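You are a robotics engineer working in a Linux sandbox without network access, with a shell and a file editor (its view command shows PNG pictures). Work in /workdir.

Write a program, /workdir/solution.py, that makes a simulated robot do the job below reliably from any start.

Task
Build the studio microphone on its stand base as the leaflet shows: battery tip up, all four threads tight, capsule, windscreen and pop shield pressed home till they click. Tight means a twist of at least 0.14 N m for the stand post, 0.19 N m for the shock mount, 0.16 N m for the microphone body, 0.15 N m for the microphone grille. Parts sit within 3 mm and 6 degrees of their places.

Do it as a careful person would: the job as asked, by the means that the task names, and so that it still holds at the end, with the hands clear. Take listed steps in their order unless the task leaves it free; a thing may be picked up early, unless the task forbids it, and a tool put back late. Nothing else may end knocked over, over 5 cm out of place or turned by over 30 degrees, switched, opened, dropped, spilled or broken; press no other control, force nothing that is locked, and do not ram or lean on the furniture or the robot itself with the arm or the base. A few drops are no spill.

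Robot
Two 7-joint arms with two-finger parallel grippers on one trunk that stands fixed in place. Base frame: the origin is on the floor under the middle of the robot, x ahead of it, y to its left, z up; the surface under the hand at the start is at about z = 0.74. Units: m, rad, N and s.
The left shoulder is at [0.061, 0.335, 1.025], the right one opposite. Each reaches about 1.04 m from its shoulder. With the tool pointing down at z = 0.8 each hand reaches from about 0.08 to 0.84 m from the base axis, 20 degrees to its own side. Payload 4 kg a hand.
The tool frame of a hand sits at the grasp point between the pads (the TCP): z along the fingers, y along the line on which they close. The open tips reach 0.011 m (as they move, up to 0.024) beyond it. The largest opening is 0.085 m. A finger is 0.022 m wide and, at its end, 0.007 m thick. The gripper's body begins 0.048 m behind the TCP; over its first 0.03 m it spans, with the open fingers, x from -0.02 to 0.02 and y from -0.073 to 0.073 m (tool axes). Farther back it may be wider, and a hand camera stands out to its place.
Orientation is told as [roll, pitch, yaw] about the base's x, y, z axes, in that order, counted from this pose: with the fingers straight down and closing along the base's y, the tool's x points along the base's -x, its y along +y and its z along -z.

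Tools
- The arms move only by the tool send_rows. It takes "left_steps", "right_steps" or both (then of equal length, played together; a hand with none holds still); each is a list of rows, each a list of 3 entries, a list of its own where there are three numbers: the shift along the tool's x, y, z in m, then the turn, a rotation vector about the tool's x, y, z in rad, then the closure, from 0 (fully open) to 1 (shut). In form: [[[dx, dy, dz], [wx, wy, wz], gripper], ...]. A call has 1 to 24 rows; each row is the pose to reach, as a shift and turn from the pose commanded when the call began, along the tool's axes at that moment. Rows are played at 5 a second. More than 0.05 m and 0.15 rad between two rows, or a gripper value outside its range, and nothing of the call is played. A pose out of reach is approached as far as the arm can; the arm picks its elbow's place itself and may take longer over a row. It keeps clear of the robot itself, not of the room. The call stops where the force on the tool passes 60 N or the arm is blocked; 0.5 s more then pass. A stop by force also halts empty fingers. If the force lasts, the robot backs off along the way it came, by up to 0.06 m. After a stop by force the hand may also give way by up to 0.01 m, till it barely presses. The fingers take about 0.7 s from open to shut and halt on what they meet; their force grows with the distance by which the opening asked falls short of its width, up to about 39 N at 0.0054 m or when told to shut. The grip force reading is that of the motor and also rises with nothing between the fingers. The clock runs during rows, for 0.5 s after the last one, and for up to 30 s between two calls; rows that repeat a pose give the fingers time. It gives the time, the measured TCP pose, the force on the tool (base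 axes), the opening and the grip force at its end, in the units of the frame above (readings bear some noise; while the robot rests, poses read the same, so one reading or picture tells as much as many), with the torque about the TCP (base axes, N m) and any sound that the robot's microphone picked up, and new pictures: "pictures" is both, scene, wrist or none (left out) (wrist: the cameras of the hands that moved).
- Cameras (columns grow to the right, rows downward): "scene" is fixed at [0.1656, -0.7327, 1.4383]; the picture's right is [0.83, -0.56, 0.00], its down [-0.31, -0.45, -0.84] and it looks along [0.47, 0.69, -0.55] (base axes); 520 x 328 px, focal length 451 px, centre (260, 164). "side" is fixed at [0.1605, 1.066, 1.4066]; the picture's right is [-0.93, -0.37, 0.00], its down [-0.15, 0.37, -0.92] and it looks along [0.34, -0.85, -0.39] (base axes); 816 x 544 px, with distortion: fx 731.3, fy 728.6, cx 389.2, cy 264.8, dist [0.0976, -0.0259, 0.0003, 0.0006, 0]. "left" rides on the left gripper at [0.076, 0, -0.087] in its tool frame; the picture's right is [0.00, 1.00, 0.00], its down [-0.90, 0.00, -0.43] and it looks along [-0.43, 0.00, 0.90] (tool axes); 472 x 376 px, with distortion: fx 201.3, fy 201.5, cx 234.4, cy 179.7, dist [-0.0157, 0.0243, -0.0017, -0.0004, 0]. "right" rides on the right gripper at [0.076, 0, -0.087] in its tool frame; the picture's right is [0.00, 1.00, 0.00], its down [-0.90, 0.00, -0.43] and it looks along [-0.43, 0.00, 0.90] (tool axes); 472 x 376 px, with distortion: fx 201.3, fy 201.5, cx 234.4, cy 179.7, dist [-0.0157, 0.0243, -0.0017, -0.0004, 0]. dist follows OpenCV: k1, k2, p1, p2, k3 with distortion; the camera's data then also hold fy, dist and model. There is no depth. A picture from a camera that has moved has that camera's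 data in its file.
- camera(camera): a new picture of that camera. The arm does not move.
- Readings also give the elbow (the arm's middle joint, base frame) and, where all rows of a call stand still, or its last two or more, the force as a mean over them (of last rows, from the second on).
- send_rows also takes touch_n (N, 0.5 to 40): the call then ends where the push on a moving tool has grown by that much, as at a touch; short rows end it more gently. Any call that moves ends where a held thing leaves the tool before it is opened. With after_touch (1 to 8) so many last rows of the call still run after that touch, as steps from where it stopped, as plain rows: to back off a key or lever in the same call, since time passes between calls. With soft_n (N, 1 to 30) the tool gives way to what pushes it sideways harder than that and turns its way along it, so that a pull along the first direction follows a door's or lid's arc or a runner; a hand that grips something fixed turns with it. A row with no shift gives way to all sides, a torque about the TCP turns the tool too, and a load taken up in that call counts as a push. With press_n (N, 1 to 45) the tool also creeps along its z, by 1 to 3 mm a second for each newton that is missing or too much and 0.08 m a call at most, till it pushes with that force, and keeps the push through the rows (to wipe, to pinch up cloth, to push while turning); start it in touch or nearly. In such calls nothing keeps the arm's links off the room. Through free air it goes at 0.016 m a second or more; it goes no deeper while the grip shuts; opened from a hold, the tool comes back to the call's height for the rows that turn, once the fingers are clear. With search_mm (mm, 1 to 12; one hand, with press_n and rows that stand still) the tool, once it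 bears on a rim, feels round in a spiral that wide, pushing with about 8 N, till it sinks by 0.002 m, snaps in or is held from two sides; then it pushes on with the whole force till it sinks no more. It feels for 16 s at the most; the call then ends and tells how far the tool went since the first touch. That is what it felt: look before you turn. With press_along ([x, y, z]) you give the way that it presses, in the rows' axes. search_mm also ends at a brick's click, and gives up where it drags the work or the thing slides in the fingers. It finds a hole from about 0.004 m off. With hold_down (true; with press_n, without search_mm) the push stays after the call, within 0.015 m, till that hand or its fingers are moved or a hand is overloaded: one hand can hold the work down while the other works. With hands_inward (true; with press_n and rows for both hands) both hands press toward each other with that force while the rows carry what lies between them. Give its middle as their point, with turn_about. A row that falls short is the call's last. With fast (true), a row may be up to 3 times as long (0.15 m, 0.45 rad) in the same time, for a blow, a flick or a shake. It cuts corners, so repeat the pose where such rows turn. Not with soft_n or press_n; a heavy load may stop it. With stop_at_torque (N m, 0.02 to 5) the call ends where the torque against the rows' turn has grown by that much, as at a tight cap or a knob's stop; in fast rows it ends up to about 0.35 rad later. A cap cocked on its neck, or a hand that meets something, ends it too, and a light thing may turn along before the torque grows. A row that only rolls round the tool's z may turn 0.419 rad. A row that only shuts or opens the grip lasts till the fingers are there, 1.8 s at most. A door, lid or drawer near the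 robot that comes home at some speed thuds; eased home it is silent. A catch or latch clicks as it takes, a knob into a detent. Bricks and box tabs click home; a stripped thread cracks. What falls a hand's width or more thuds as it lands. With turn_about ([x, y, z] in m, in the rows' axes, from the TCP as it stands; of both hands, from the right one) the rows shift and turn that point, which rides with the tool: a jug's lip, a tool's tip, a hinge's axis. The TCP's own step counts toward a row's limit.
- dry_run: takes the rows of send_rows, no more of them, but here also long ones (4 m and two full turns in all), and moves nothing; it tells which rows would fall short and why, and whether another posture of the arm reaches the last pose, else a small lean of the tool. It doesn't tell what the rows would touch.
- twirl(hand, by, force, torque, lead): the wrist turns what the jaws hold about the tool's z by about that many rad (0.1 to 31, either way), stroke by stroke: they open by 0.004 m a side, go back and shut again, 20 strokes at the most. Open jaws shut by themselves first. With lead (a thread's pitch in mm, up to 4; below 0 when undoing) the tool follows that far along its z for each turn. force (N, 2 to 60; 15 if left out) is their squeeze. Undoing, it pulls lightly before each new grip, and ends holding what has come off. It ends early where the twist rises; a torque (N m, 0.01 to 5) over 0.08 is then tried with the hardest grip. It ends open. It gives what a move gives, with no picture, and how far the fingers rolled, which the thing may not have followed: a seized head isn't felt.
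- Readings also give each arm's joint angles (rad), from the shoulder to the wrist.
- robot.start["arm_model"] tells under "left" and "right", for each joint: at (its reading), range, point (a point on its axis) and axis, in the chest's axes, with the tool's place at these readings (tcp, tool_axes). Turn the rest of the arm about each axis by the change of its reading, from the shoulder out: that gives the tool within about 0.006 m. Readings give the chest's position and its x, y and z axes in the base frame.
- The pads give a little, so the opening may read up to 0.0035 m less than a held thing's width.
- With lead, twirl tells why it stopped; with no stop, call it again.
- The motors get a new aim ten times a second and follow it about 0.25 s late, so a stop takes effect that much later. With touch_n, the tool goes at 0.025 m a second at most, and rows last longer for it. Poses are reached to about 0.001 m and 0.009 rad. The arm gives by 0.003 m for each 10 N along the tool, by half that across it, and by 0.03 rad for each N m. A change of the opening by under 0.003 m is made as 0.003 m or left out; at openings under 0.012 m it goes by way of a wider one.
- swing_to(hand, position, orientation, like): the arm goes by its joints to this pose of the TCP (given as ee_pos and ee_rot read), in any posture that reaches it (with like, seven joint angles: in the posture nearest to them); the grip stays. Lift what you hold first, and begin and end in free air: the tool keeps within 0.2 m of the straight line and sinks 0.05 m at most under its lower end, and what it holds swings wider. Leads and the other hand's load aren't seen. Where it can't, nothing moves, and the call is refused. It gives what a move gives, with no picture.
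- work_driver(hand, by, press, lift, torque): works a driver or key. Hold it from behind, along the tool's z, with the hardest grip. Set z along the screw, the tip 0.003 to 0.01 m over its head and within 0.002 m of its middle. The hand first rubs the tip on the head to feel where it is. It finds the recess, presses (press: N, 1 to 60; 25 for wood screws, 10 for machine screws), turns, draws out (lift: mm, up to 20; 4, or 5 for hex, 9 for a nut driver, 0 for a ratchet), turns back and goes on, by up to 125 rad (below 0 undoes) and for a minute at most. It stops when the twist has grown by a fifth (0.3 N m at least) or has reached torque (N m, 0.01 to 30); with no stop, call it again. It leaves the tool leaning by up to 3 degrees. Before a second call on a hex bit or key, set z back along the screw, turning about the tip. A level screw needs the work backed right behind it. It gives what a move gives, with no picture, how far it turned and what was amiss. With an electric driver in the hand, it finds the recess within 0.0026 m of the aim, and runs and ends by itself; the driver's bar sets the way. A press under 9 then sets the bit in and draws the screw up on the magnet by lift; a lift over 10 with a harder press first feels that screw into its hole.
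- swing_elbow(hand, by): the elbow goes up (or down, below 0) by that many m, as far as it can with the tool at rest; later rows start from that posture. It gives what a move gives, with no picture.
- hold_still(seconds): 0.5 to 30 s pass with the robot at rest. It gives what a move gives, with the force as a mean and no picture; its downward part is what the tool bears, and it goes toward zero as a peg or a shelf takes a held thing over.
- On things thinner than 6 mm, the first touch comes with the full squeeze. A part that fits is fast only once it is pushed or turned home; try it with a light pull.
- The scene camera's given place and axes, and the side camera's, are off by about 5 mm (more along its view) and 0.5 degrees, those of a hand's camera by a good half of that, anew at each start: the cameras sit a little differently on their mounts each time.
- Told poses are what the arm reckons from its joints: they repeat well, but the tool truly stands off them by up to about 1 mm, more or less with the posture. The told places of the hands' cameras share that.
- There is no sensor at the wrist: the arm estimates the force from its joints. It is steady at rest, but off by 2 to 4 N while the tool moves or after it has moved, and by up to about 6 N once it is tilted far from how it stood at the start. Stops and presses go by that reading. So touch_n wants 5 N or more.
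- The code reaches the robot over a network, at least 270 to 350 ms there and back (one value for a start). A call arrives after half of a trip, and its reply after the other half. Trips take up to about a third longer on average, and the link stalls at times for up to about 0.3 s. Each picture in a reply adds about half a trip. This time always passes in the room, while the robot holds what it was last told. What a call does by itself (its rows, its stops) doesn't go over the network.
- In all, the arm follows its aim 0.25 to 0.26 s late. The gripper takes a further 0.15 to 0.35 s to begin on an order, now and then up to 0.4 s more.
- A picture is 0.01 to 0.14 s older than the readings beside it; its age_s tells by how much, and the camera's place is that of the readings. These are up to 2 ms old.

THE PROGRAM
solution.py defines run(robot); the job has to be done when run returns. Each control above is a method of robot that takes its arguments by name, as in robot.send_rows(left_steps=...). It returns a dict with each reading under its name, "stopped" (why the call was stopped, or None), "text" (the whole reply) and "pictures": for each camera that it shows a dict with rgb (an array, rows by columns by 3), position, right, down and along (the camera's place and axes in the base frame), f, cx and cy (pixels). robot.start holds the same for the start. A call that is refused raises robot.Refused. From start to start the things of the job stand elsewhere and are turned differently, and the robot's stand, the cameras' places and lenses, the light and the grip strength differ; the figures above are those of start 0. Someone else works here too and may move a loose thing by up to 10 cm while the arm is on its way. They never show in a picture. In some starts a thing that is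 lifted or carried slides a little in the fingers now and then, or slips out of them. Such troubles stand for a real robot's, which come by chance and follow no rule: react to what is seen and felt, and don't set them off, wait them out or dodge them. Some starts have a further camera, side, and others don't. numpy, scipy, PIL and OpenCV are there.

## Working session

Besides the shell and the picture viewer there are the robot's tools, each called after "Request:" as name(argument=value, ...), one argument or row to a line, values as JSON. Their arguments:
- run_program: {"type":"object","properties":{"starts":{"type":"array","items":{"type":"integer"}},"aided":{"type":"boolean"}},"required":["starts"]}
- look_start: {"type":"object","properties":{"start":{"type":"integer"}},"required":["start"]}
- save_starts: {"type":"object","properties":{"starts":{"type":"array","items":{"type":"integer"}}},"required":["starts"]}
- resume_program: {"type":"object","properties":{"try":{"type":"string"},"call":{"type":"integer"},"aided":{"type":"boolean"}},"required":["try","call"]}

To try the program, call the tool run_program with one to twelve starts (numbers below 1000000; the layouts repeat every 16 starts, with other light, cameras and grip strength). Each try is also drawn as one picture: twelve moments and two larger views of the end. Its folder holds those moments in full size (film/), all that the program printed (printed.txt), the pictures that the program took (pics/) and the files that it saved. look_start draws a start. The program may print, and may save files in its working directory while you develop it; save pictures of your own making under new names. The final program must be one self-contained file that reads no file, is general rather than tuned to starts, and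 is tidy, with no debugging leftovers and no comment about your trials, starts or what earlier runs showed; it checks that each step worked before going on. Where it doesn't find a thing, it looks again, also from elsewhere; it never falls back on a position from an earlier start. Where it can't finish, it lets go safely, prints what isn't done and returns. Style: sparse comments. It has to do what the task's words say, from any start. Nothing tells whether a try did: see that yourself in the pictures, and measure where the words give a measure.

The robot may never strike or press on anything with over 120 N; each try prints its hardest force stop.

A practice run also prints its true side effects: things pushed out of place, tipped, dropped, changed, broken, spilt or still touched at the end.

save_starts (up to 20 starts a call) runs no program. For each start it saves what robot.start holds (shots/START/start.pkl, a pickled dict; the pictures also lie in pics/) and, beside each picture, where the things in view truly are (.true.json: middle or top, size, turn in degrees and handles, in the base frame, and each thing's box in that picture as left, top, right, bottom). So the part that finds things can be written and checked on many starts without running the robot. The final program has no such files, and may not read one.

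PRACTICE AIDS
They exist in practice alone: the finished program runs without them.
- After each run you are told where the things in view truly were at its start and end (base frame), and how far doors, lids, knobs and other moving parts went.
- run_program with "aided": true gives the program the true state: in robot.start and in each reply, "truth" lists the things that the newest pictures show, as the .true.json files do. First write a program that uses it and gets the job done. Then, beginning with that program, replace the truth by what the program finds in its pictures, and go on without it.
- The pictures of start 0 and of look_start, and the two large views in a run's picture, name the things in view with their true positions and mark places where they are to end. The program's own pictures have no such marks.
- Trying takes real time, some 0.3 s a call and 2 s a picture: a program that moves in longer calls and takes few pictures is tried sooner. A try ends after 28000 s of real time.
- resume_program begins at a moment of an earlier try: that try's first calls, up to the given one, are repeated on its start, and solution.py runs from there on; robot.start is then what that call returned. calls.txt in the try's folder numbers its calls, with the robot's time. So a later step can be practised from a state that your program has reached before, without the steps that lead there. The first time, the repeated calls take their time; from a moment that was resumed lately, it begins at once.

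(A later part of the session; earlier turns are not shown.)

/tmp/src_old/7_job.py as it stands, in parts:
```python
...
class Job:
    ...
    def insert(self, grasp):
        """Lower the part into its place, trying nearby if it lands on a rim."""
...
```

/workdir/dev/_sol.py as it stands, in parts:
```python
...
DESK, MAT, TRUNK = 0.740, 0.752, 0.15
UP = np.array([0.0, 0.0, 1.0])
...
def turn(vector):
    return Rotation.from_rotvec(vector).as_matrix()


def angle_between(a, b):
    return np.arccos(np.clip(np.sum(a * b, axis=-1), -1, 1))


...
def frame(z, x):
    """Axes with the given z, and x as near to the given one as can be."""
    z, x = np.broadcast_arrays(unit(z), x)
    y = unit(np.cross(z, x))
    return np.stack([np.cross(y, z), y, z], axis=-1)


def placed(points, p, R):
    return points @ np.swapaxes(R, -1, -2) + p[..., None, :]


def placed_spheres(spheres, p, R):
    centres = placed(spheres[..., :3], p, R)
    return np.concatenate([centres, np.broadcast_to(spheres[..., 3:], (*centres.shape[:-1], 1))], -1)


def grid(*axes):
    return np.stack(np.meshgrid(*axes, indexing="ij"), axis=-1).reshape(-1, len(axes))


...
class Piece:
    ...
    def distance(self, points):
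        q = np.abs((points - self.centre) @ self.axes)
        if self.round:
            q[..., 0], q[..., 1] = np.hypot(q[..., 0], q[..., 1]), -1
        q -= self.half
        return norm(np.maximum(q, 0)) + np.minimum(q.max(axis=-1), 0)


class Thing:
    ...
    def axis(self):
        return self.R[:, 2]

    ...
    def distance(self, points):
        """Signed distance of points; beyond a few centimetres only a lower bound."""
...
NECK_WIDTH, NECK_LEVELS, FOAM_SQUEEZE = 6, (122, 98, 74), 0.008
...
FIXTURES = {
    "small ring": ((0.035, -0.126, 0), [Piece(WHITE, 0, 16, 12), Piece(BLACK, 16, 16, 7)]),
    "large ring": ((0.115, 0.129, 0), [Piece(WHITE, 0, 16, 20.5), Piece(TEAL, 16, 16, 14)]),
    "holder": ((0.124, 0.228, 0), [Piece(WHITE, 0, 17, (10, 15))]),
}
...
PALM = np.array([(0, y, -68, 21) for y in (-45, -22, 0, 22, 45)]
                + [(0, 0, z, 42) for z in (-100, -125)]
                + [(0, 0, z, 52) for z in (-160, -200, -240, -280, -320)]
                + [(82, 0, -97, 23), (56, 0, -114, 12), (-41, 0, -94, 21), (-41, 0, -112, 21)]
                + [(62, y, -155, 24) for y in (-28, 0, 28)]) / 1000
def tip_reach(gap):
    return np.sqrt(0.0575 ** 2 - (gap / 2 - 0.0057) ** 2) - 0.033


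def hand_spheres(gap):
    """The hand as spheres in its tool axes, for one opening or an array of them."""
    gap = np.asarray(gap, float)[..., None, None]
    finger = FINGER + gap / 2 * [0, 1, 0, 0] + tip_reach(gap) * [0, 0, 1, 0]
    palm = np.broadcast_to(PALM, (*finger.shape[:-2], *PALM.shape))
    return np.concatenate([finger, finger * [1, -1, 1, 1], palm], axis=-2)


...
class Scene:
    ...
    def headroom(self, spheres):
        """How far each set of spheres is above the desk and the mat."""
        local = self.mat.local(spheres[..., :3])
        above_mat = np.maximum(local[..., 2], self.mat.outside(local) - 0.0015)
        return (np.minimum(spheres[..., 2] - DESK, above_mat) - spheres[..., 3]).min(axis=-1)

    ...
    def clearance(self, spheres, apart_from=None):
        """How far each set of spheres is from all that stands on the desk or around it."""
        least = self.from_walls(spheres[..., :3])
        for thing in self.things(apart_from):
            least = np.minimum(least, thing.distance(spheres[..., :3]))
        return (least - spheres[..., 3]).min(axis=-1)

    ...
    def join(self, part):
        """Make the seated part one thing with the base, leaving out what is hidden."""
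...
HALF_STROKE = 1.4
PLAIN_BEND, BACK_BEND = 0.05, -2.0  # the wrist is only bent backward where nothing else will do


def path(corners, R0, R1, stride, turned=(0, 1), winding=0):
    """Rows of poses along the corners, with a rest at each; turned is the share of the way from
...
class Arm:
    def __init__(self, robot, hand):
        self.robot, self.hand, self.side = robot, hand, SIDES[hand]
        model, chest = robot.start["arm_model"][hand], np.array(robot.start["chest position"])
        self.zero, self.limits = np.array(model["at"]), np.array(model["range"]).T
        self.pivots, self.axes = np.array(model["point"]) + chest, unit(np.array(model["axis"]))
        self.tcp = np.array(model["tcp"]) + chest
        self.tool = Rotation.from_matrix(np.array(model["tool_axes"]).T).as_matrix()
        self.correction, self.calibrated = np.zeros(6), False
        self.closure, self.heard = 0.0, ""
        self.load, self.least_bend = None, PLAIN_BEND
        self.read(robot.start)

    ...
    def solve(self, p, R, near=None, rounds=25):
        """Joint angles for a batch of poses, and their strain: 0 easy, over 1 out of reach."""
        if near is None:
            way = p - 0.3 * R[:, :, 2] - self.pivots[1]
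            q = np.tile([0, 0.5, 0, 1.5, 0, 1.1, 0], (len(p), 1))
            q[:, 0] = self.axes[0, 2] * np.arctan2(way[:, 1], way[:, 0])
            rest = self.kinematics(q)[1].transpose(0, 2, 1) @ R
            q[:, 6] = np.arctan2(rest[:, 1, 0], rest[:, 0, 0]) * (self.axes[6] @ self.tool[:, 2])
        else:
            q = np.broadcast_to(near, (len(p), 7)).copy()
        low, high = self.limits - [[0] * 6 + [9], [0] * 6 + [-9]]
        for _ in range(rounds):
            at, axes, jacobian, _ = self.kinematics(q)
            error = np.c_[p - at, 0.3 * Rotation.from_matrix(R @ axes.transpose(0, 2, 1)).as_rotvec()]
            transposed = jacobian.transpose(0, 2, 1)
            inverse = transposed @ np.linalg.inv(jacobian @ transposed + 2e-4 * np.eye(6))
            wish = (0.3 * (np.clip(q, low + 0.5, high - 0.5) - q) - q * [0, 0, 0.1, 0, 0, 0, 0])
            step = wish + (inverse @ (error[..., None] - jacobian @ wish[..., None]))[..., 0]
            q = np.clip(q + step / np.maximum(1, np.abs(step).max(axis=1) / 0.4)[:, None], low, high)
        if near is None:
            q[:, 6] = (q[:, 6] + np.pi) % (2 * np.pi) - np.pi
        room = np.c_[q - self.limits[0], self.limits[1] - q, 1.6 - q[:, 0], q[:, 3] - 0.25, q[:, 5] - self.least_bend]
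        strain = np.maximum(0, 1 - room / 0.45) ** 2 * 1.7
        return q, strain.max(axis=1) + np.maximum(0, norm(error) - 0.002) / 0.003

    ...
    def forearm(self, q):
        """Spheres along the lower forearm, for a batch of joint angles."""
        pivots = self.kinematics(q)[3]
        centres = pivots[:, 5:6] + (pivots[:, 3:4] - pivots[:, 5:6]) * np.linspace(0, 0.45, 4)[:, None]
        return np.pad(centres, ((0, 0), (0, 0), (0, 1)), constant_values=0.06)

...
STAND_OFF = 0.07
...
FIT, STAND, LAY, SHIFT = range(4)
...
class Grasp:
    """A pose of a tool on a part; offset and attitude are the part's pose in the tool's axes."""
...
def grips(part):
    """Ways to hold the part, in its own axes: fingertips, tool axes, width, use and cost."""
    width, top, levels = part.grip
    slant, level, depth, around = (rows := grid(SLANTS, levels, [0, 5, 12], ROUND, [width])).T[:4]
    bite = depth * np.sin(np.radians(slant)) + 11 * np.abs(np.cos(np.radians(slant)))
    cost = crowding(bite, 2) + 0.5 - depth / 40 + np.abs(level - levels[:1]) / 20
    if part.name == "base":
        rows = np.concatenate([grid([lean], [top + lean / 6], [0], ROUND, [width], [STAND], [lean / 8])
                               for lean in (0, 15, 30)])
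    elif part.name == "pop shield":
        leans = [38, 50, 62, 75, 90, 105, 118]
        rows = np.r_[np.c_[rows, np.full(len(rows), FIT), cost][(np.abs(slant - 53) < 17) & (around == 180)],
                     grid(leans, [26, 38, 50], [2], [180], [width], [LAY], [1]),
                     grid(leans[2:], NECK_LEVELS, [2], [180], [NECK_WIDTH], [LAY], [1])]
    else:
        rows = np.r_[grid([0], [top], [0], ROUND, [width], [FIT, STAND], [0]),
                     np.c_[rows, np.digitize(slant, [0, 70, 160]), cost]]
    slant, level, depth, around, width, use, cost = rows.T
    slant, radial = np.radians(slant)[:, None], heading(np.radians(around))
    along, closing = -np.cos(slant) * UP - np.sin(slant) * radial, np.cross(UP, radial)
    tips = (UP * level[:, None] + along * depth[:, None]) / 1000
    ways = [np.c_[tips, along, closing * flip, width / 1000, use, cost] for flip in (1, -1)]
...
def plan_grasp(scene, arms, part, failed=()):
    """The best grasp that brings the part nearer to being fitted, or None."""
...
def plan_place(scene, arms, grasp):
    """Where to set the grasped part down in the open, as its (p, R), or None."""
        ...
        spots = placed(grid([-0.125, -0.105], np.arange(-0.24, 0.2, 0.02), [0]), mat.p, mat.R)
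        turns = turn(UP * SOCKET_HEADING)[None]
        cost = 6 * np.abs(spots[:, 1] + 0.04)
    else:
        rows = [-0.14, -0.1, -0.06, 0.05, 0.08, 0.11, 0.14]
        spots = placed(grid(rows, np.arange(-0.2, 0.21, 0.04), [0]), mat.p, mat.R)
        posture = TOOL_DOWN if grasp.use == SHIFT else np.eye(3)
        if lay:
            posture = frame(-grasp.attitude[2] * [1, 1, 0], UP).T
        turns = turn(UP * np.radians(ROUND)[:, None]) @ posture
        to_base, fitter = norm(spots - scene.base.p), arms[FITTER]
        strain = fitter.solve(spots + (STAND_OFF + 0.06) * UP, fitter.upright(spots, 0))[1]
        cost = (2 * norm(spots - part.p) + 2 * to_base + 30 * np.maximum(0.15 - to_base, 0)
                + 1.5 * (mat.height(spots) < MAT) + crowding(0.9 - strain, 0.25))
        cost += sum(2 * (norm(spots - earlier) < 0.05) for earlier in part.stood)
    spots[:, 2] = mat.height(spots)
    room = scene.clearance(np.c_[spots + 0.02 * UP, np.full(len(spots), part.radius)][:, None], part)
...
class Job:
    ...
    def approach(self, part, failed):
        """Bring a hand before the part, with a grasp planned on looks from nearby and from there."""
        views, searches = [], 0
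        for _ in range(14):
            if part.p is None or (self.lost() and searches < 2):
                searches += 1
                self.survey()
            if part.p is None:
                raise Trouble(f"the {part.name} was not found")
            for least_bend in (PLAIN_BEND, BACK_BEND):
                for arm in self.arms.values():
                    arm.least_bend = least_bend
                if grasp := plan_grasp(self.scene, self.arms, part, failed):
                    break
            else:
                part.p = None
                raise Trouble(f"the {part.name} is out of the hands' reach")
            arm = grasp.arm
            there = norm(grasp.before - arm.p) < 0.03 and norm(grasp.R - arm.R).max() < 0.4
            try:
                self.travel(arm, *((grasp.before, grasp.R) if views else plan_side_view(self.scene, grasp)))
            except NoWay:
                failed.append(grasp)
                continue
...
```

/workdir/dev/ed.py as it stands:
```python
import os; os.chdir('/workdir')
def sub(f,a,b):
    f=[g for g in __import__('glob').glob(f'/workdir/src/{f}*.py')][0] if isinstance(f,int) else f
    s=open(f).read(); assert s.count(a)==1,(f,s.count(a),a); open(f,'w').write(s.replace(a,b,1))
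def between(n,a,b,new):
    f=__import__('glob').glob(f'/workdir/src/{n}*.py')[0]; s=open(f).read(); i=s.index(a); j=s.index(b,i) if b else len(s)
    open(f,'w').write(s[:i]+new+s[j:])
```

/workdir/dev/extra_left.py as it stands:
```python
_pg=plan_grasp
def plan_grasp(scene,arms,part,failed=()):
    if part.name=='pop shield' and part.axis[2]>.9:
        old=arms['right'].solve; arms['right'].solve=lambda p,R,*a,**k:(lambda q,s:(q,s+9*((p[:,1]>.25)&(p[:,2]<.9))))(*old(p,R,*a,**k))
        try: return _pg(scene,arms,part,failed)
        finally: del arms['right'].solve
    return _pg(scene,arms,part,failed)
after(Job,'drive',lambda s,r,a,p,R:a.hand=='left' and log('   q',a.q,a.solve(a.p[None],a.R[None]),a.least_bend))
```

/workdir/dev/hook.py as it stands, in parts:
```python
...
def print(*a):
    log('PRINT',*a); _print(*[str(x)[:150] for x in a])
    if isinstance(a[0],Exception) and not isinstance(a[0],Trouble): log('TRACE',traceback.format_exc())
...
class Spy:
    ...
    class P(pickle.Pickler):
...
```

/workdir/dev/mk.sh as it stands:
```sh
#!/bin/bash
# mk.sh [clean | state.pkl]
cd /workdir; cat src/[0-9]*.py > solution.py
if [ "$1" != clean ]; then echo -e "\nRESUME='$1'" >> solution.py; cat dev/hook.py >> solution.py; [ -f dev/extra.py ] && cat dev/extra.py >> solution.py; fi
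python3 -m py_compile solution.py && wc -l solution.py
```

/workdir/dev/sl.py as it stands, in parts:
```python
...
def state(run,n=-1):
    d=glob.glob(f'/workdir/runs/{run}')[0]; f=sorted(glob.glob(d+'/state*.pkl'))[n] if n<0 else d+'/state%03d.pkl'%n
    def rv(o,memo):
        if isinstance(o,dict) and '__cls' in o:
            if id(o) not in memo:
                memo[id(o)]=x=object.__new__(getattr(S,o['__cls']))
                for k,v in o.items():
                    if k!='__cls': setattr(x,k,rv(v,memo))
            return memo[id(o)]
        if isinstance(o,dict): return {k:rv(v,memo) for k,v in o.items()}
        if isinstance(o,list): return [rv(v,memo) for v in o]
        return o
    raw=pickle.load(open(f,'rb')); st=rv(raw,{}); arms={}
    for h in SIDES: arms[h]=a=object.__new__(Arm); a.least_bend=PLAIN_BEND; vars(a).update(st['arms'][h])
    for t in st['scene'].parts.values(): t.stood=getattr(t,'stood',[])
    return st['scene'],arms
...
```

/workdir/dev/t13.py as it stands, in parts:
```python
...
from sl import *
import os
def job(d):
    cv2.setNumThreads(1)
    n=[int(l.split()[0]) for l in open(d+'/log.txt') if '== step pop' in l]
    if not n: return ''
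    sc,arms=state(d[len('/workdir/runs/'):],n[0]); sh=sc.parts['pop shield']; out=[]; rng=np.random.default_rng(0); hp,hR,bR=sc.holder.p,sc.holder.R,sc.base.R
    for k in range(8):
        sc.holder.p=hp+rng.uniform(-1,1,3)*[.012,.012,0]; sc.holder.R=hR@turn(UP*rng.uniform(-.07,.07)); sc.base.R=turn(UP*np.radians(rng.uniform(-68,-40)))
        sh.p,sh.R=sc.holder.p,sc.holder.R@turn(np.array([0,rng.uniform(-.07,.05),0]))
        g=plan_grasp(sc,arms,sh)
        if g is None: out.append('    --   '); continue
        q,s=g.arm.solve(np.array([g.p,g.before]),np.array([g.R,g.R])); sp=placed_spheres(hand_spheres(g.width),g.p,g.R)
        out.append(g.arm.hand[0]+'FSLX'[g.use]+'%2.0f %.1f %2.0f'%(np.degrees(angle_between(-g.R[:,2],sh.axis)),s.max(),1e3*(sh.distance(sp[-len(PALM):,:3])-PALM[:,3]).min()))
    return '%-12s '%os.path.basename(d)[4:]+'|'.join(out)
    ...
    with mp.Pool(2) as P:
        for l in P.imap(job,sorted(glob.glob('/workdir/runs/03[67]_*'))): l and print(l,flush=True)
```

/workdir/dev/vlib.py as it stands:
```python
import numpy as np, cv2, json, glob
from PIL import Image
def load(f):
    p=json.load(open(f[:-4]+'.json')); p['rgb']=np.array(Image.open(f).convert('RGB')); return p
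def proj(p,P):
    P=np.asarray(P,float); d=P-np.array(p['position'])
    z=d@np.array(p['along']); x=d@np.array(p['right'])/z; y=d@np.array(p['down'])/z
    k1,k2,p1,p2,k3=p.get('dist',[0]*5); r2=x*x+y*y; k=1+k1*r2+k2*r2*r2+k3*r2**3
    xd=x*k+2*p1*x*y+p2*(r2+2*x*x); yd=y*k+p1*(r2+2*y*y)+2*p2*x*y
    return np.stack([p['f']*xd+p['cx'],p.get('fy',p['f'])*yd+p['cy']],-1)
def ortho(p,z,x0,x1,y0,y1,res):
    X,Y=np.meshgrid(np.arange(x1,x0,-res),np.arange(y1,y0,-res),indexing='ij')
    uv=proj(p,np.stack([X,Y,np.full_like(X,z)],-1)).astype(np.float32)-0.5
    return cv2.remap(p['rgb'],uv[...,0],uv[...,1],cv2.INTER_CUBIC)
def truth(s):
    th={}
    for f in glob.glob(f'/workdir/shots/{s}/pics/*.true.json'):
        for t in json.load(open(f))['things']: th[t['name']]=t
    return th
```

```bash
cd /workdir && export OMP_NUM_THREADS=1 OPENBLAS_NUM_THREADS=1 && cat > /tmp/b.py <<'E'
import sys,os; sys.path.insert(0,'/workdir/dev')
from sl import *
np.set_printoptions(precision=2,suppress=True,linewidth=200)
sc,arms=state('037_start116',480); part=sc.parts['pop shield']; a=arms['left']; a.least_bend=BACK_BEND
tips,R,width,use,cost=grips(part); R,tips=part.R@R,placed(tips,part.p,part.R); p=tips-R[:,:,2]*tip_reach(width)[:,None]
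lean=angle_between(R[:,:,2],-UP); closed=placed_spheres(hand_spheres(width),p,R)
for i in np.flatnonzero((lean<1.22)&(use==2)):
    q,s=a.solve(p[i:i+1],R[i:i+1]); q2,s2=a.solve(p[i:i+1]-STAND_OFF*R[i,:,2],R[i:i+1],q,6)
    g=Grasp(a,part,p[i],R[i],width[i],width[i]+.014,use[i])
    print('a%.0f lv%.0f cam%+.0f'%(np.degrees(angle_between(-R[i,:,2],part.axis)),(tips[i,2]-part.p[2])*1e3,np.sign(R[i,2,0])),q[0],'%.2f %.2f'%(s[0],s2[0]),q2[0,3].round(2),'self %.3f fore %.3f head %.3f'%((part.distance(closed[i,-len(PALM):,:3])-PALM[:,3]).min(),sc.clearance(a.forearm(q))[0],sc.headroom(closed[i])),bool(plan_place(sc,arms,g)))
E
python3 /tmp/b.py
```

```text
a38 lv24 cam+1 [-0.02  0.74 -0.07  2.11  0.02 -0.39  0.06] 0.01 0.20 2.23 self -0.018 fore 0.095 head 0.017 True
a38 lv36 cam+1 [-0.03  0.71 -0.08  2.11  0.02 -0.36  0.06] 0.01 0.18 2.23 self -0.018 fore 0.103 head 0.029 True
a38 lv48 cam+1 [-0.03  0.68 -0.08  2.11  0.02 -0.32  0.06] 0.01 0.16 2.22 self -0.018 fore 0.112 head 0.041 True
a50 lv25 cam+1 [-0.03  0.86 -0.07  2.26  0.05 -0.87  0.06] 0.28 1.10 2.44 self 0.012 fore 0.109 head 0.016 True
a50 lv37 cam+1 [-0.03  0.82 -0.07  2.27  0.05 -0.84  0.06] 0.29 1.10 2.44 self 0.012 fore 0.115 head 0.028 True
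a50 lv49 cam+1 [-0.04  0.79 -0.07  2.27  0.05 -0.8   0.06] 0.30 1.08 2.44 self 0.012 fore 0.121 head 0.040 True
a62 lv25 cam+1 [-0.04  1.06 -0.07  2.34  0.07 -1.35  0.08] 0.56 6.15 2.53 self 0.029 fore 0.126 head 0.015 True
a62 lv37 cam+1 [-0.04  1.02 -0.07  2.35  0.07 -1.33  0.08] 0.62 8.19 2.53 self 0.031 fore 0.129 head 0.027 True
a62 lv49 cam+1 [-0.05  0.98 -0.07  2.36  0.07 -1.3   0.08] 0.67 9.93 2.53 self 0.033 fore 0.132 head 0.039 True
a62 lv121 cam+1 [-0.06  0.74 -0.09  2.4   0.06 -1.09  0.06] 0.83 12.69 2.53 self 0.048 fore 0.162 head 0.111 True
a62 lv97 cam+1 [-0.06  0.82 -0.09  2.39  0.06 -1.16  0.07] 0.81 13.43 2.53 self 0.041 fore 0.151 head 0.087 True
a62 lv73 cam+1 [-0.05  0.9  -0.08  2.38  0.07 -1.24  0.07] 0.75 12.45 2.53 self 0.040 fore 0.141 head 0.063 True
a38 lv24 cam-1 [-0.02  0.74 -0.07  2.11  0.02 -0.39 -3.08] 1.90 2.06 2.23 self 0.014 fore 0.095 head 0.017 True
a38 lv36 cam-1 [-0.03  0.71 -0.08  2.11  0.02 -0.36 -3.08] 1.89 2.06 2.23 self 0.014 fore 0.103 head 0.029 True
a38 lv48 cam-1 [-0.03  0.68 -0.08  2.11  0.02 -0.32 -3.08] 1.88 2.05 2.22 self 0.014 fore 0.112 head 0.041 True
a50 lv25 cam-1 [-0.03  0.86 -0.07  2.26  0.05 -0.87 -3.08] 1.92 1.99 2.44 self 0.038 fore 0.110 head 0.014 True
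a50 lv37 cam-1 [-0.03  0.82 -0.07  2.27  0.05 -0.84 -3.08] 1.93 2.02 2.44 self 0.038 fore 0.115 head 0.026 True
a50 lv49 cam-1 [-0.04  0.79 -0.07  2.27  0.05 -0.8  -3.08] 1.94 2.06 2.44 self 0.038 fore 0.121 head 0.038 True
a62 lv25 cam-1 [-0.04  1.06 -0.07  2.34  0.07 -1.35 -3.06] 1.75 6.15 2.53 self 0.029 fore 0.126 head -0.005 True
a62 lv37 cam-1 [-0.04  1.02 -0.07  2.35  0.07 -1.33 -3.06] 1.76 8.18 2.53 self 0.031 fore 0.129 head -0.004 True
a62 lv49 cam-1 [-0.05  0.98 -0.07  2.36  0.07 -1.3  -3.06] 1.77 9.93 2.53 self 0.033 fore 0.132 head 0.008 True
a62 lv121 cam-1 [-0.06  0.74 -0.09  2.4   0.06 -1.09 -3.08] 1.88 12.94 2.53 self 0.055 fore 0.162 head 0.080 True
a62 lv97 cam-1 [-0.06  0.82 -0.09  2.39  0.06 -1.16 -3.07] 1.84 13.57 2.53 self 0.049 fore 0.151 head 0.056 True
a62 lv73 cam-1 [-0.05  0.9  -0.08  2.38  0.07 -1.24 -3.07] 1.80 12.51 2.53 self 0.040 fore 0.141 head 0.032 True
```

```bash
cd /workdir && export OMP_NUM_THREADS=1 OPENBLAS_NUM_THREADS=1 && python3 - <<'E'
import sys; sys.path.insert(0,'/workdir/dev')
from ed import *
sub(6,"leans = [38, 50, 62, 75, 90, 105, 118]","leans = [62, 75, 90, 105, 118]")
sub(6,"grid(leans[2:], NECK_LEVELS, [2], [180], [NECK_WIDTH], [LAY], [1])]","""grid(leans, NECK_LEVELS, [2], [180], [NECK_WIDTH], [LAY], [1]),
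                     grid(leans, NECK_LEVELS, [4], [155, 205], [NECK_WIDTH], [LAY], [2])]""")
sub(6,"posture = frame(-grasp.attitude[2] * [1, 1, 0], UP).T","posture = frame(-grasp.attitude[2] * [1, part.round, 0], UP).T")
sub(5,"q[:, 5] - self.least_bend]","q[:, 5] - 0.05]")
sub(5,"self.load, self.least_bend = None, PLAIN_BEND","self.load = None")
sub(5,"PLAIN_BEND, BACK_BEND = 0.05, -2.0  # the wrist is only bent backward where nothing else will do\n","")
sub(7,'''            for least_bend in (PLAIN_BEND, BACK_BEND):
                for arm in self.arms.values():
                    arm.least_bend = least_bend
                if grasp := plan_grasp(self.scene, self.arms, part, failed):
                    break
            else:
''','''            grasp = plan_grasp(self.scene, self.arms, part, failed)
            if grasp is None:
''')
sub('dev/hook.py'," a.least_bend=PLAIN_BEND;","")
sub('dev/sl.py',"a.least_bend=PLAIN_BEND; ","")
sub('dev/t13.py',"*[.012,.012,0]","*[SPREAD,SPREAD,0]")
sub('dev/t13.py',"import os\n","import os\nSPREAD=float(os.environ.get('SPREAD',.012))\n")
sub('dev/t13.py',"'/workdir/runs/03[67]_*'","'/workdir/runs/'+sys.argv[1]")
E
SPREAD=.04 python3 dev/t13.py '037_*'
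```

```text
start112     rF55 0.1 44|rF45 0.2 30|rF45 0.1 30|rF45 0.2 30|rF45 0.0 30|rF45 0.0 30|rF62 0.4 29|rF45 0.0 30
start114     rF38 0.0 16|rF38 0.0 16|rF38 0.0 16|rF38 0.0 16|rF38 0.0 16|rF38 0.0 16|rF38 0.1 16|rF38 0.0 16
start115     rF38 0.0 16|rF38 0.3 16|rF38 0.1 16|rF38 0.0 16|rF38 0.3 16|rF38 0.3 16|rF38 0.0 16|rF38 0.3 16
start116     rF62 0.6 29|rF62 0.3 29|rF55 0.1 44|rF62 0.3 29|rF55 0.0 39|rF55 0.1 44|    --   |rF45 0.2 30
start117     rF38 0.0 16|rF38 0.1 16|rF38 0.0 16|rF38 0.0 16|rF38 0.0 16|rF38 0.0 16|rF38 0.0 16|rF38 0.0 16
start118     rF38 0.0 16|rF38 0.2 16|rF38 0.1 16|rF38 0.0 16|rF38 0.2 16|rF38 0.2 16|rF38 0.0 16|rF38 0.2 16
start119     rF38 0.0 16|rF38 0.0 16|rF38 0.0 16|rF38 0.0 16|rF38 0.0 16|rF38 0.0 16|rF38 0.0 16|rF38 0.0 16
start120     rF38 0.0 16|rF38 0.4 16|rF38 0.1 16|rF38 0.0 16|rF38 0.3 16|rF38 0.3 16|rF38 0.0 16|rF38 0.3 16
start121     rF38 0.0 16|rF38 0.4 16|rF38 0.2 16|rF38 0.0 16|rF38 0.4 16|rF38 0.4 16|rF38 0.0 16|rF38 0.4 16
start122     rF38 0.0 16|rF38 0.1 16|rF38 0.0 16|rF38 0.0 16|rF38 0.0 16|rF38 0.0 16|rF38 0.0 16|rF38 0.0 16
start123     rF38 0.0 16|rF38 0.1 16|rF38 0.0 16|rF38 0.0 16|rF38 0.0 16|rF38 0.0 16|rF38 0.0 16|rF38 0.0 16
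```

```bash
cd /workdir && export OMP_NUM_THREADS=1 OPENBLAS_NUM_THREADS=1 && cat > /tmp/b.py <<'E'
import sys,os; sys.path.insert(0,'/workdir/dev')
from sl import *
np.set_printoptions(precision=2,suppress=True,linewidth=200)
sc,arms=state('037_start116',480); sh=part=sc.parts['pop shield']; a=arms['right']; rng=np.random.default_rng(0); hp,hR=sc.holder.p,sc.holder.R
for k in range(7):
    sc.holder.p=hp+rng.uniform(-1,1,3)*[.04,.04,0]; sc.holder.R=hR@turn(UP*rng.uniform(-.07,.07)); sc.base.R=turn(UP*np.radians(rng.uniform(-68,-40)))
    sh.p,sh.R=sc.holder.p,sc.holder.R@turn(np.array([0,rng.uniform(-.07,.05),0]))
print(sh.p,sh.R[:,0])
tips,R,width,use,cost=grips(part); R,tips=part.R@R,placed(tips,part.p,part.R); p=tips-R[:,:,2]*tip_reach(width)[:,None]
lean=angle_between(R[:,:,2],-UP); closed=placed_spheres(hand_spheres(width),p,R)
for i in np.flatnonzero((lean<1.22)&(use==2)&(R[:,1,2]>.1)):
    q,s=a.solve(p[i:i+1],R[i:i+1]); q2,s2=a.solve(p[i:i+1]-STAND_OFF*R[i,:,2],R[i:i+1],q,6)
    g=Grasp(a,part,p[i],R[i],width[i],width[i]+.014,use[i])
    print('a%.0f lv%.0f cam%+.0f c%.1f'%(np.degrees(angle_between(-R[i,:,2],part.axis)),(tips[i,2]-part.p[2])*1e3,np.sign(R[i,2,0]),cost[i]),q[0],'%.2f %.2f'%(s[0],s2[0]),'self %.3f fore %.3f head %.3f clear %.3f'%((part.distance(closed[i,-len(PALM):,:3])-PALM[:,3]).min(),sc.clearance(a.forearm(q))[0],sc.headroom(closed[i]),sc.clearance(closed[i],part)),bool(plan_place(sc,arms,g)))
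E
python3 /tmp/b.py
```

```text
[0.64 0.33 0.75] [ 1.   -0.08  0.03]
a62 lv120 cam+1 c6.0 [ 1.38  1.2   0.71  1.11  0.84  0.27 -1.73] 0.44 1.20 self 0.038 fore 0.091 head 0.110 clear 0.082 True
a62 lv96 cam+1 c6.0 [ 1.4   1.26  0.78  1.1   0.75  0.23 -1.72] 0.61 1.42 self 0.034 fore 0.091 head 0.086 clear 0.069 True
a62 lv72 cam+1 c6.0 [ 1.42  1.32  0.84  1.09  0.66  0.2  -1.7 ] 0.76 1.57 self 0.032 fore 0.091 head 0.062 clear 0.045 True
a62 lv120 cam-1 c6.0 [1.38 1.2  0.71 1.1  0.84 0.27 1.41] 0.44 1.20 self 0.038 fore 0.091 head 0.078 clear 0.082 True
a62 lv96 cam-1 c6.0 [1.4  1.26 0.78 1.1  0.75 0.23 1.42] 0.61 1.42 self 0.042 fore 0.091 head 0.054 clear 0.069 True
a62 lv72 cam-1 c6.0 [1.42 1.32 0.84 1.09 0.66 0.2  1.44] 0.76 1.57 self 0.038 fore 0.091 head 0.030 clear 0.045 True
```

```bash
cd /workdir && export OMP_NUM_THREADS=1 OPENBLAS_NUM_THREADS=1 && python3 - <<'E'
import sys; sys.path.insert(0,'/workdir/dev')
from ed import *
sub(6,"""grid(leans, NECK_LEVELS, [2], [180], [NECK_WIDTH], [LAY], [1]),
                     grid(leans, NECK_LEVELS, [4], [155, 205], [NECK_WIDTH], [LAY], [2])]""","""grid(leans, NECK_LEVELS, [2], [180], [NECK_WIDTH], [LAY], [1]),
                     grid(leans, NECK_LEVELS, [4], [165, 195], [NECK_WIDTH], [LAY], [2])]""")
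E
python3 /tmp/b.py; SPREAD=.05 python3 dev/t13.py '03[67]_start1[01][06]'
cat > dev/extra.py <<'E'
_gr=grips
def grips(part):
    t,R,w,u,c=_gr(part)
    if part.name=='pop shield' and part.axis[2]>.9: c=c+99*(np.abs(R[:,1,2])<.1)
    return t,R,w,u,c
E
dev/mk.sh /workdir/runs/037_start116/state480.pkl; rm dev/extra.py dev/extra_left.py
```

```text
[0.64 0.33 0.75] [ 1.   -0.08  0.03]
a62 lv120 cam+1 c6.0 [ 1.24  1.22  0.31  0.87  1.08  0.7  -1.78] 0.07 0.26 self 0.044 fore 0.115 head 0.110 clear 0.082 True
a62 lv96 cam+1 c6.0 [ 1.25  1.26  0.34  0.87  1.08  0.68 -1.82] 0.08 0.29 self 0.037 fore 0.117 head 0.086 clear 0.069 True
a62 lv72 cam+1 c6.0 [ 1.26  1.3   0.37  0.86  1.07  0.67 -1.85] 0.09 0.33 self 0.036 fore 0.112 head 0.062 clear 0.045 True
a62 lv120 cam-1 c6.0 [1.24 1.22 0.31 0.87 1.08 0.7  1.36] 0.07 0.26 self 0.044 fore 0.115 head 0.077 clear 0.082 True
a62 lv96 cam-1 c6.0 [1.25 1.26 0.34 0.87 1.08 0.68 1.32] 0.08 0.29 self 0.047 fore 0.117 head 0.053 clear 0.069 True
a62 lv72 cam-1 c6.0 [1.26 1.3  0.37 0.86 1.07 0.67 1.29] 0.09 0.33 self 0.038 fore 0.112 head 0.029 clear 0.045 True
start100     rF62 0.8 29|rF62 0.8 29|rF62 0.1 31|rF62 0.5 29|rF55 0.0 44|rF62 0.2 31|rL62 0.3 44|rF55 0.1 39
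start106     rF38 0.0 16|rF38 0.1 16|rF38 0.0 16|rF38 0.0 16|rF38 0.0 16|rF38 0.0 16|rF38 0.0 16|rF38 0.0 16
start110     rF38 0.0 16|rF38 0.0 16|rF38 0.0 16|rF38 0.0 16|rF38 0.0 16|rF38 0.0 16|rF38 0.0 16|rF38 0.0 16
start116     rF62 0.4 29|rF62 0.5 29|rF55 0.1 39|rF62 0.3 31|rF55 0.0 39|rF55 0.1 44|rL62 0.3 44|rF45 0.2 30
1825 solution.py
```

Request:
resume_program(
  try="037_start116",
  call=480,
)

```text
start 116: the program ran to its end; ended at 2179 s after 194 calls; force stops 0; side effects: none; picture: runs/041_start116/film.png
truly, at the start (base frame, m): stand base middle [0.507, 0.076, 0.768], turned 67.0 degrees; microphone battery middle [0.665, 0.13, 0.777], turned -170.0 degrees; stand post middle [0.692, 0.286, 0.763], turned -63.0 degrees; shock mount middle [0.535, 0.274, 0.769], turned 18.0 degrees; microphone body middle [0.662, 0.058, 0.774], turned -100.0 degrees; microphone capsule middle [0.543, -0.181, 0.765], turned -61.0 degrees; microphone grille middle [0.689, -0.14, 0.774], turned 110.0 degrees; foam windscreen middle [0.664, -0.025, 0.779], turned -136.0 degrees; pop shield middle [0.642, 0.299, 0.861], turned -93.0 degrees
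truly, at the end (base frame, m): stand base middle [0.374, -0.035, 0.758], turned 36.0 degrees; stand post middle [0.374, -0.035, 0.792], turned 138.0 degrees; shock mount middle [0.374, -0.035, 0.825], turned 18.0 degrees; microphone body middle [0.374, -0.035, 0.864], turned 128.0 degrees; microphone grille middle [0.374, -0.035, 0.923], turned -80.0 degrees; foam windscreen middle [0.374, -0.035, 0.934], turned -133.0 degrees; pop shield middle [0.639, 0.299, 0.861], turned -93.0 degrees; yellow plug middle [0.539, 0.581, 0.747], turned -90.0 degrees; yellow plug middle [0.539, 0.621, 0.747], turned -90.0 degrees; blue plug middle [0.554, 0.537, 0.747], turned -90.0 degrees; mailer left back ear middle [0.51, -0.55, 0.741], turned to 0.0 degrees (shut 90.0, open 0.0); blue plug middle [0.554, 0.497, 0.747], turned -90.0 degrees; mailer left lid wing middle [0.609, -0.564, 0.741], turned to 0.0 degrees (shut 90.0, open 0.0); mailer back wall middle [0.511, -0.685, 0.741], turned to -0.0 degrees (shut 90.0, open 0.0); mailer lid middle [0.608, -0.685, 0.741], turned to -0.0 degrees (shut 90.0, open 0.0); yellow patch lead middle [0.659, 0.602, 0.743]
truly, parts that move: mailer left back ear turns from 90 (shut) to 0 (open) degrees: 0 at the start, 0 to 0 on the way, 0 at the end; mailer left lid wing turns from 90 (shut) to 0 (open) degrees: 0 at the start, 0 to 0 on the way, 0 at the end; mailer left wall top turns from 90 (shut) to 0 (open) degrees: 0 at the start, 0 to 0 on the way, 0 at the end; mailer left outer wall turns from 90 (shut) to 0 (open) degrees: 0 at the start, 0 to 0 on the way, 0 at the end; mailer back wall turns from 90 (shut) to 0 (open) degrees: -0 at the start, -0 to -0 on the way, -0 at the end; mailer lid turns from 90 (shut) to 0 (open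) degrees: -0 at the start, -0 to -0 on the way, -0 at the end; mailer left inner wall turns from 90 (shut) to 0 (open) degrees: 0 at the start, 0 to 0 on the way, 0 at the end; mailer tuck flap turns from 90 (shut) to 0 (open) degrees: -0 at the start, -0 to -0 on the way, -0 at the end
the pop shield is out of the hands' reach
the pop shield is out of the hands' reach
the pop shield is out of the hands' reach
the pop shield is out of the hands' reach
the pop shield is out of the hands' reach
the pop shield is out of the hands' reach
Not fitted: pop shield
```

```bash
cd /workdir && export OMP_NUM_THREADS=1 OPENBLAS_NUM_THREADS=1 && python3 - <<'E'
import sys; sys.path.insert(0,'/workdir/dev')
from ed import *
sub(6,"[4], [165, 195], [NECK","[4], [162, 171, 189, 198], [NECK")
E
cat > dev/t14.py <<'E'
"""shield pick coverage over holder places"""
from sl import *
def job(a):
    x,yaw=a; o=''
    for y in (.04,.1,.16,.22,.26,.29,.32,.35,.38):
        sc,arms=state('037_start116',480); sh=sc.parts['pop shield']; m=sc.mat; m.clutter=None
        m.R=turn(UP*np.radians(yaw)); m.p=np.array([x,y,MAT])-m.R@FIXTURES['holder'][0]
        for f in sc.fixtures: f.p,f.R=m.p+m.R@FIXTURES[f.name][0],m.R
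        sp=placed(grid([-0.125], np.arange(-0.24, 0.2, 0.02), [0]), m.p, m.R); sc.base.p=sp[np.abs(sp[:,1]+.04).argmin()]*[1,1,0]+UP*DESK
        sh.p,sh.R=sc.holder.p,sc.holder.R@turn(np.array([0,-.04,0]))
        g=plan_grasp(sc,arms,sh)
        o+=' ------' if g is None else ' '+g.arm.hand[0]+'FSLX'[g.use]+'%2.0f%2.0f'%(np.degrees(angle_between(-g.R[:,2],sh.axis)),np.degrees(np.arcsin(abs(g.R[:,1]@sh.R[:,0]))))
    return '%.2f %2d'%a+o
if __name__=='__main__':
    import multiprocessing as mp
    with mp.Pool(2) as P: print('\n'.join(P.map(job,[(x,w) for x in (.54,.58,.64,.70,.74) for w in (-7,0,7)])))
E
python3 dev/t14.py
```

```text
0.54 -7 rF38 0 rF38 0 rF38 0 rF38 0 rF38 0 rF38 0 rF45 0 rL62 9 rL6218
0.54  0 rF38 0 rF38 0 rF38 0 rF38 0 rF38 0 rF38 0 rF38 0 rF45 0 rL62 9
0.54  7 ------ rF38 0 rF38 0 rF38 0 rF38 0 rF38 0 rF38 0 rF38 0 rF45 0
0.58 -7 rF38 0 rF38 0 rF38 0 rF38 0 rF38 0 rF45 0 rL62 0 rL62 9 rL6218
0.58  0 rF38 0 rF38 0 rF38 0 rF38 0 rF38 0 rF38 0 rF45 0 rF62 0 rL62 9
0.58  7 rL6218 rF38 0 rF38 0 rF38 0 rF38 0 rF38 0 rF38 0 rF45 0 rF62 0
0.64 -7 rF38 0 rF38 0 rF38 0 rF38 0 rF45 0 rF62 0 rL62 9 rL6218 rL6218
0.64  0 rF38 0 rF38 0 rF38 0 rF38 0 rF38 0 rF45 0 rF62 0 rL62 9 rL6218
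0.64  7 rL6218 rF38 0 rF38 0 rF38 0 rF38 0 rF38 0 rF45 0 rF62 0 rL62 9
0.70 -7 rF38 0 rF38 0 rF38 0 rF45 0 rF62 0 rL62 9 rL6218 rL6218 ------
0.70  0 rF38 0 rF38 0 rF38 0 rF38 0 rF55 0 rF62 0 rL62 9 rL6218 rL6218
0.70  7 rL6218 rF38 0 rF38 0 rF38 0 rF38 0 rF55 0 rF62 0 rL62 9 rL6218
0.74 -7 rF38 0 rF38 0 rF38 0 rF62 0 rL62 9 rL6218 rL6218 ------ ------
0.74  0 rF38 0 rF38 0 rF38 0 rF45 0 rF62 0 rL62 9 rL6218 rL6218 ------
0.74  7 rL6218 rF38 0 rF38 0 rF38 0 rF55 0 rF55 0 rL62 0 rL62 9 rL6218
```

```bash
cd /workdir && ls && ls dev && cat dev/mk.sh && wc -l src/* && ls runs | tail -8
```

```text
__pycache__
dev
pics
runs
shots
solution.py
src
start0
surv
B.pkl
__pycache__
_sol.py
bcrop.py
bench.py
board0.py
bshow.py
dims.py
ed.py
extra_knock.py
extra_sweep.py
extra_wander.py
fit0.pkl
fit1.pkl
fit10.pkl
fit11.pkl
fit12.pkl
fit13.pkl
fit14.pkl
fit15.pkl
fit2.pkl
fit3.pkl
fit4.pkl
fit5.pkl
fit6.pkl
fit7.pkl
fit8.pkl
fit9.pkl
hook.py
jumps.py
lab0.pkl
lab1.pkl
lab10.pkl
lab11.pkl
lab12.pkl
lab13.pkl
lab14.pkl
lab15.pkl
lab2.pkl
lab3.pkl
lab4.pkl
lab5.pkl
lab6.pkl
lab7.pkl
lab8.pkl
lab9.pkl
label.py
mat0.pkl
mat1.pkl
mat10.pkl
mat11.pkl
mat12.pkl
mat13.pkl
mat14.pkl
mat15.pkl
mat2.pkl
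mat3.pkl
mat4.pkl
mat5.pkl
mat6.pkl
mat7.pkl
mat8.pkl
mat9.pkl
mdbg.py
mk.sh
mock.py
mont.py
moves.py
mshow.py
p1.py
samples.pkl
sl.py
t1.py
t10.py
t11.py
t12.py
t13.py
t14.py
t2.py
t3.py
t4.py
t5.py
t6.py
t7.py
t8.py
t9.py
train.py
vlib.py
xlib.py
#!/bin/bash
# mk.sh [clean | state.pkl]
cd /workdir; cat src/[0-9]*.py > solution.py
if [ "$1" != clean ]; then echo -e "\nRESUME='$1'" >> solution.py; cat dev/hook.py >> solution.py; [ -f dev/extra.py ] && cat dev/extra.py >> solution.py; fi
python3 -m py_compile solution.py && wc -l solution.py
  279 src/1_model.py
   37 src/2_colours.py
  181 src/3_vision.py
  298 src/4_scene.py
  149 src/5_arm.py
  274 src/6_plan.py
  485 src/7_job.py
 1703 total
037_start120
037_start121
037_start122
037_start123
038_start113
039_start113
040_start116
041_start116
```

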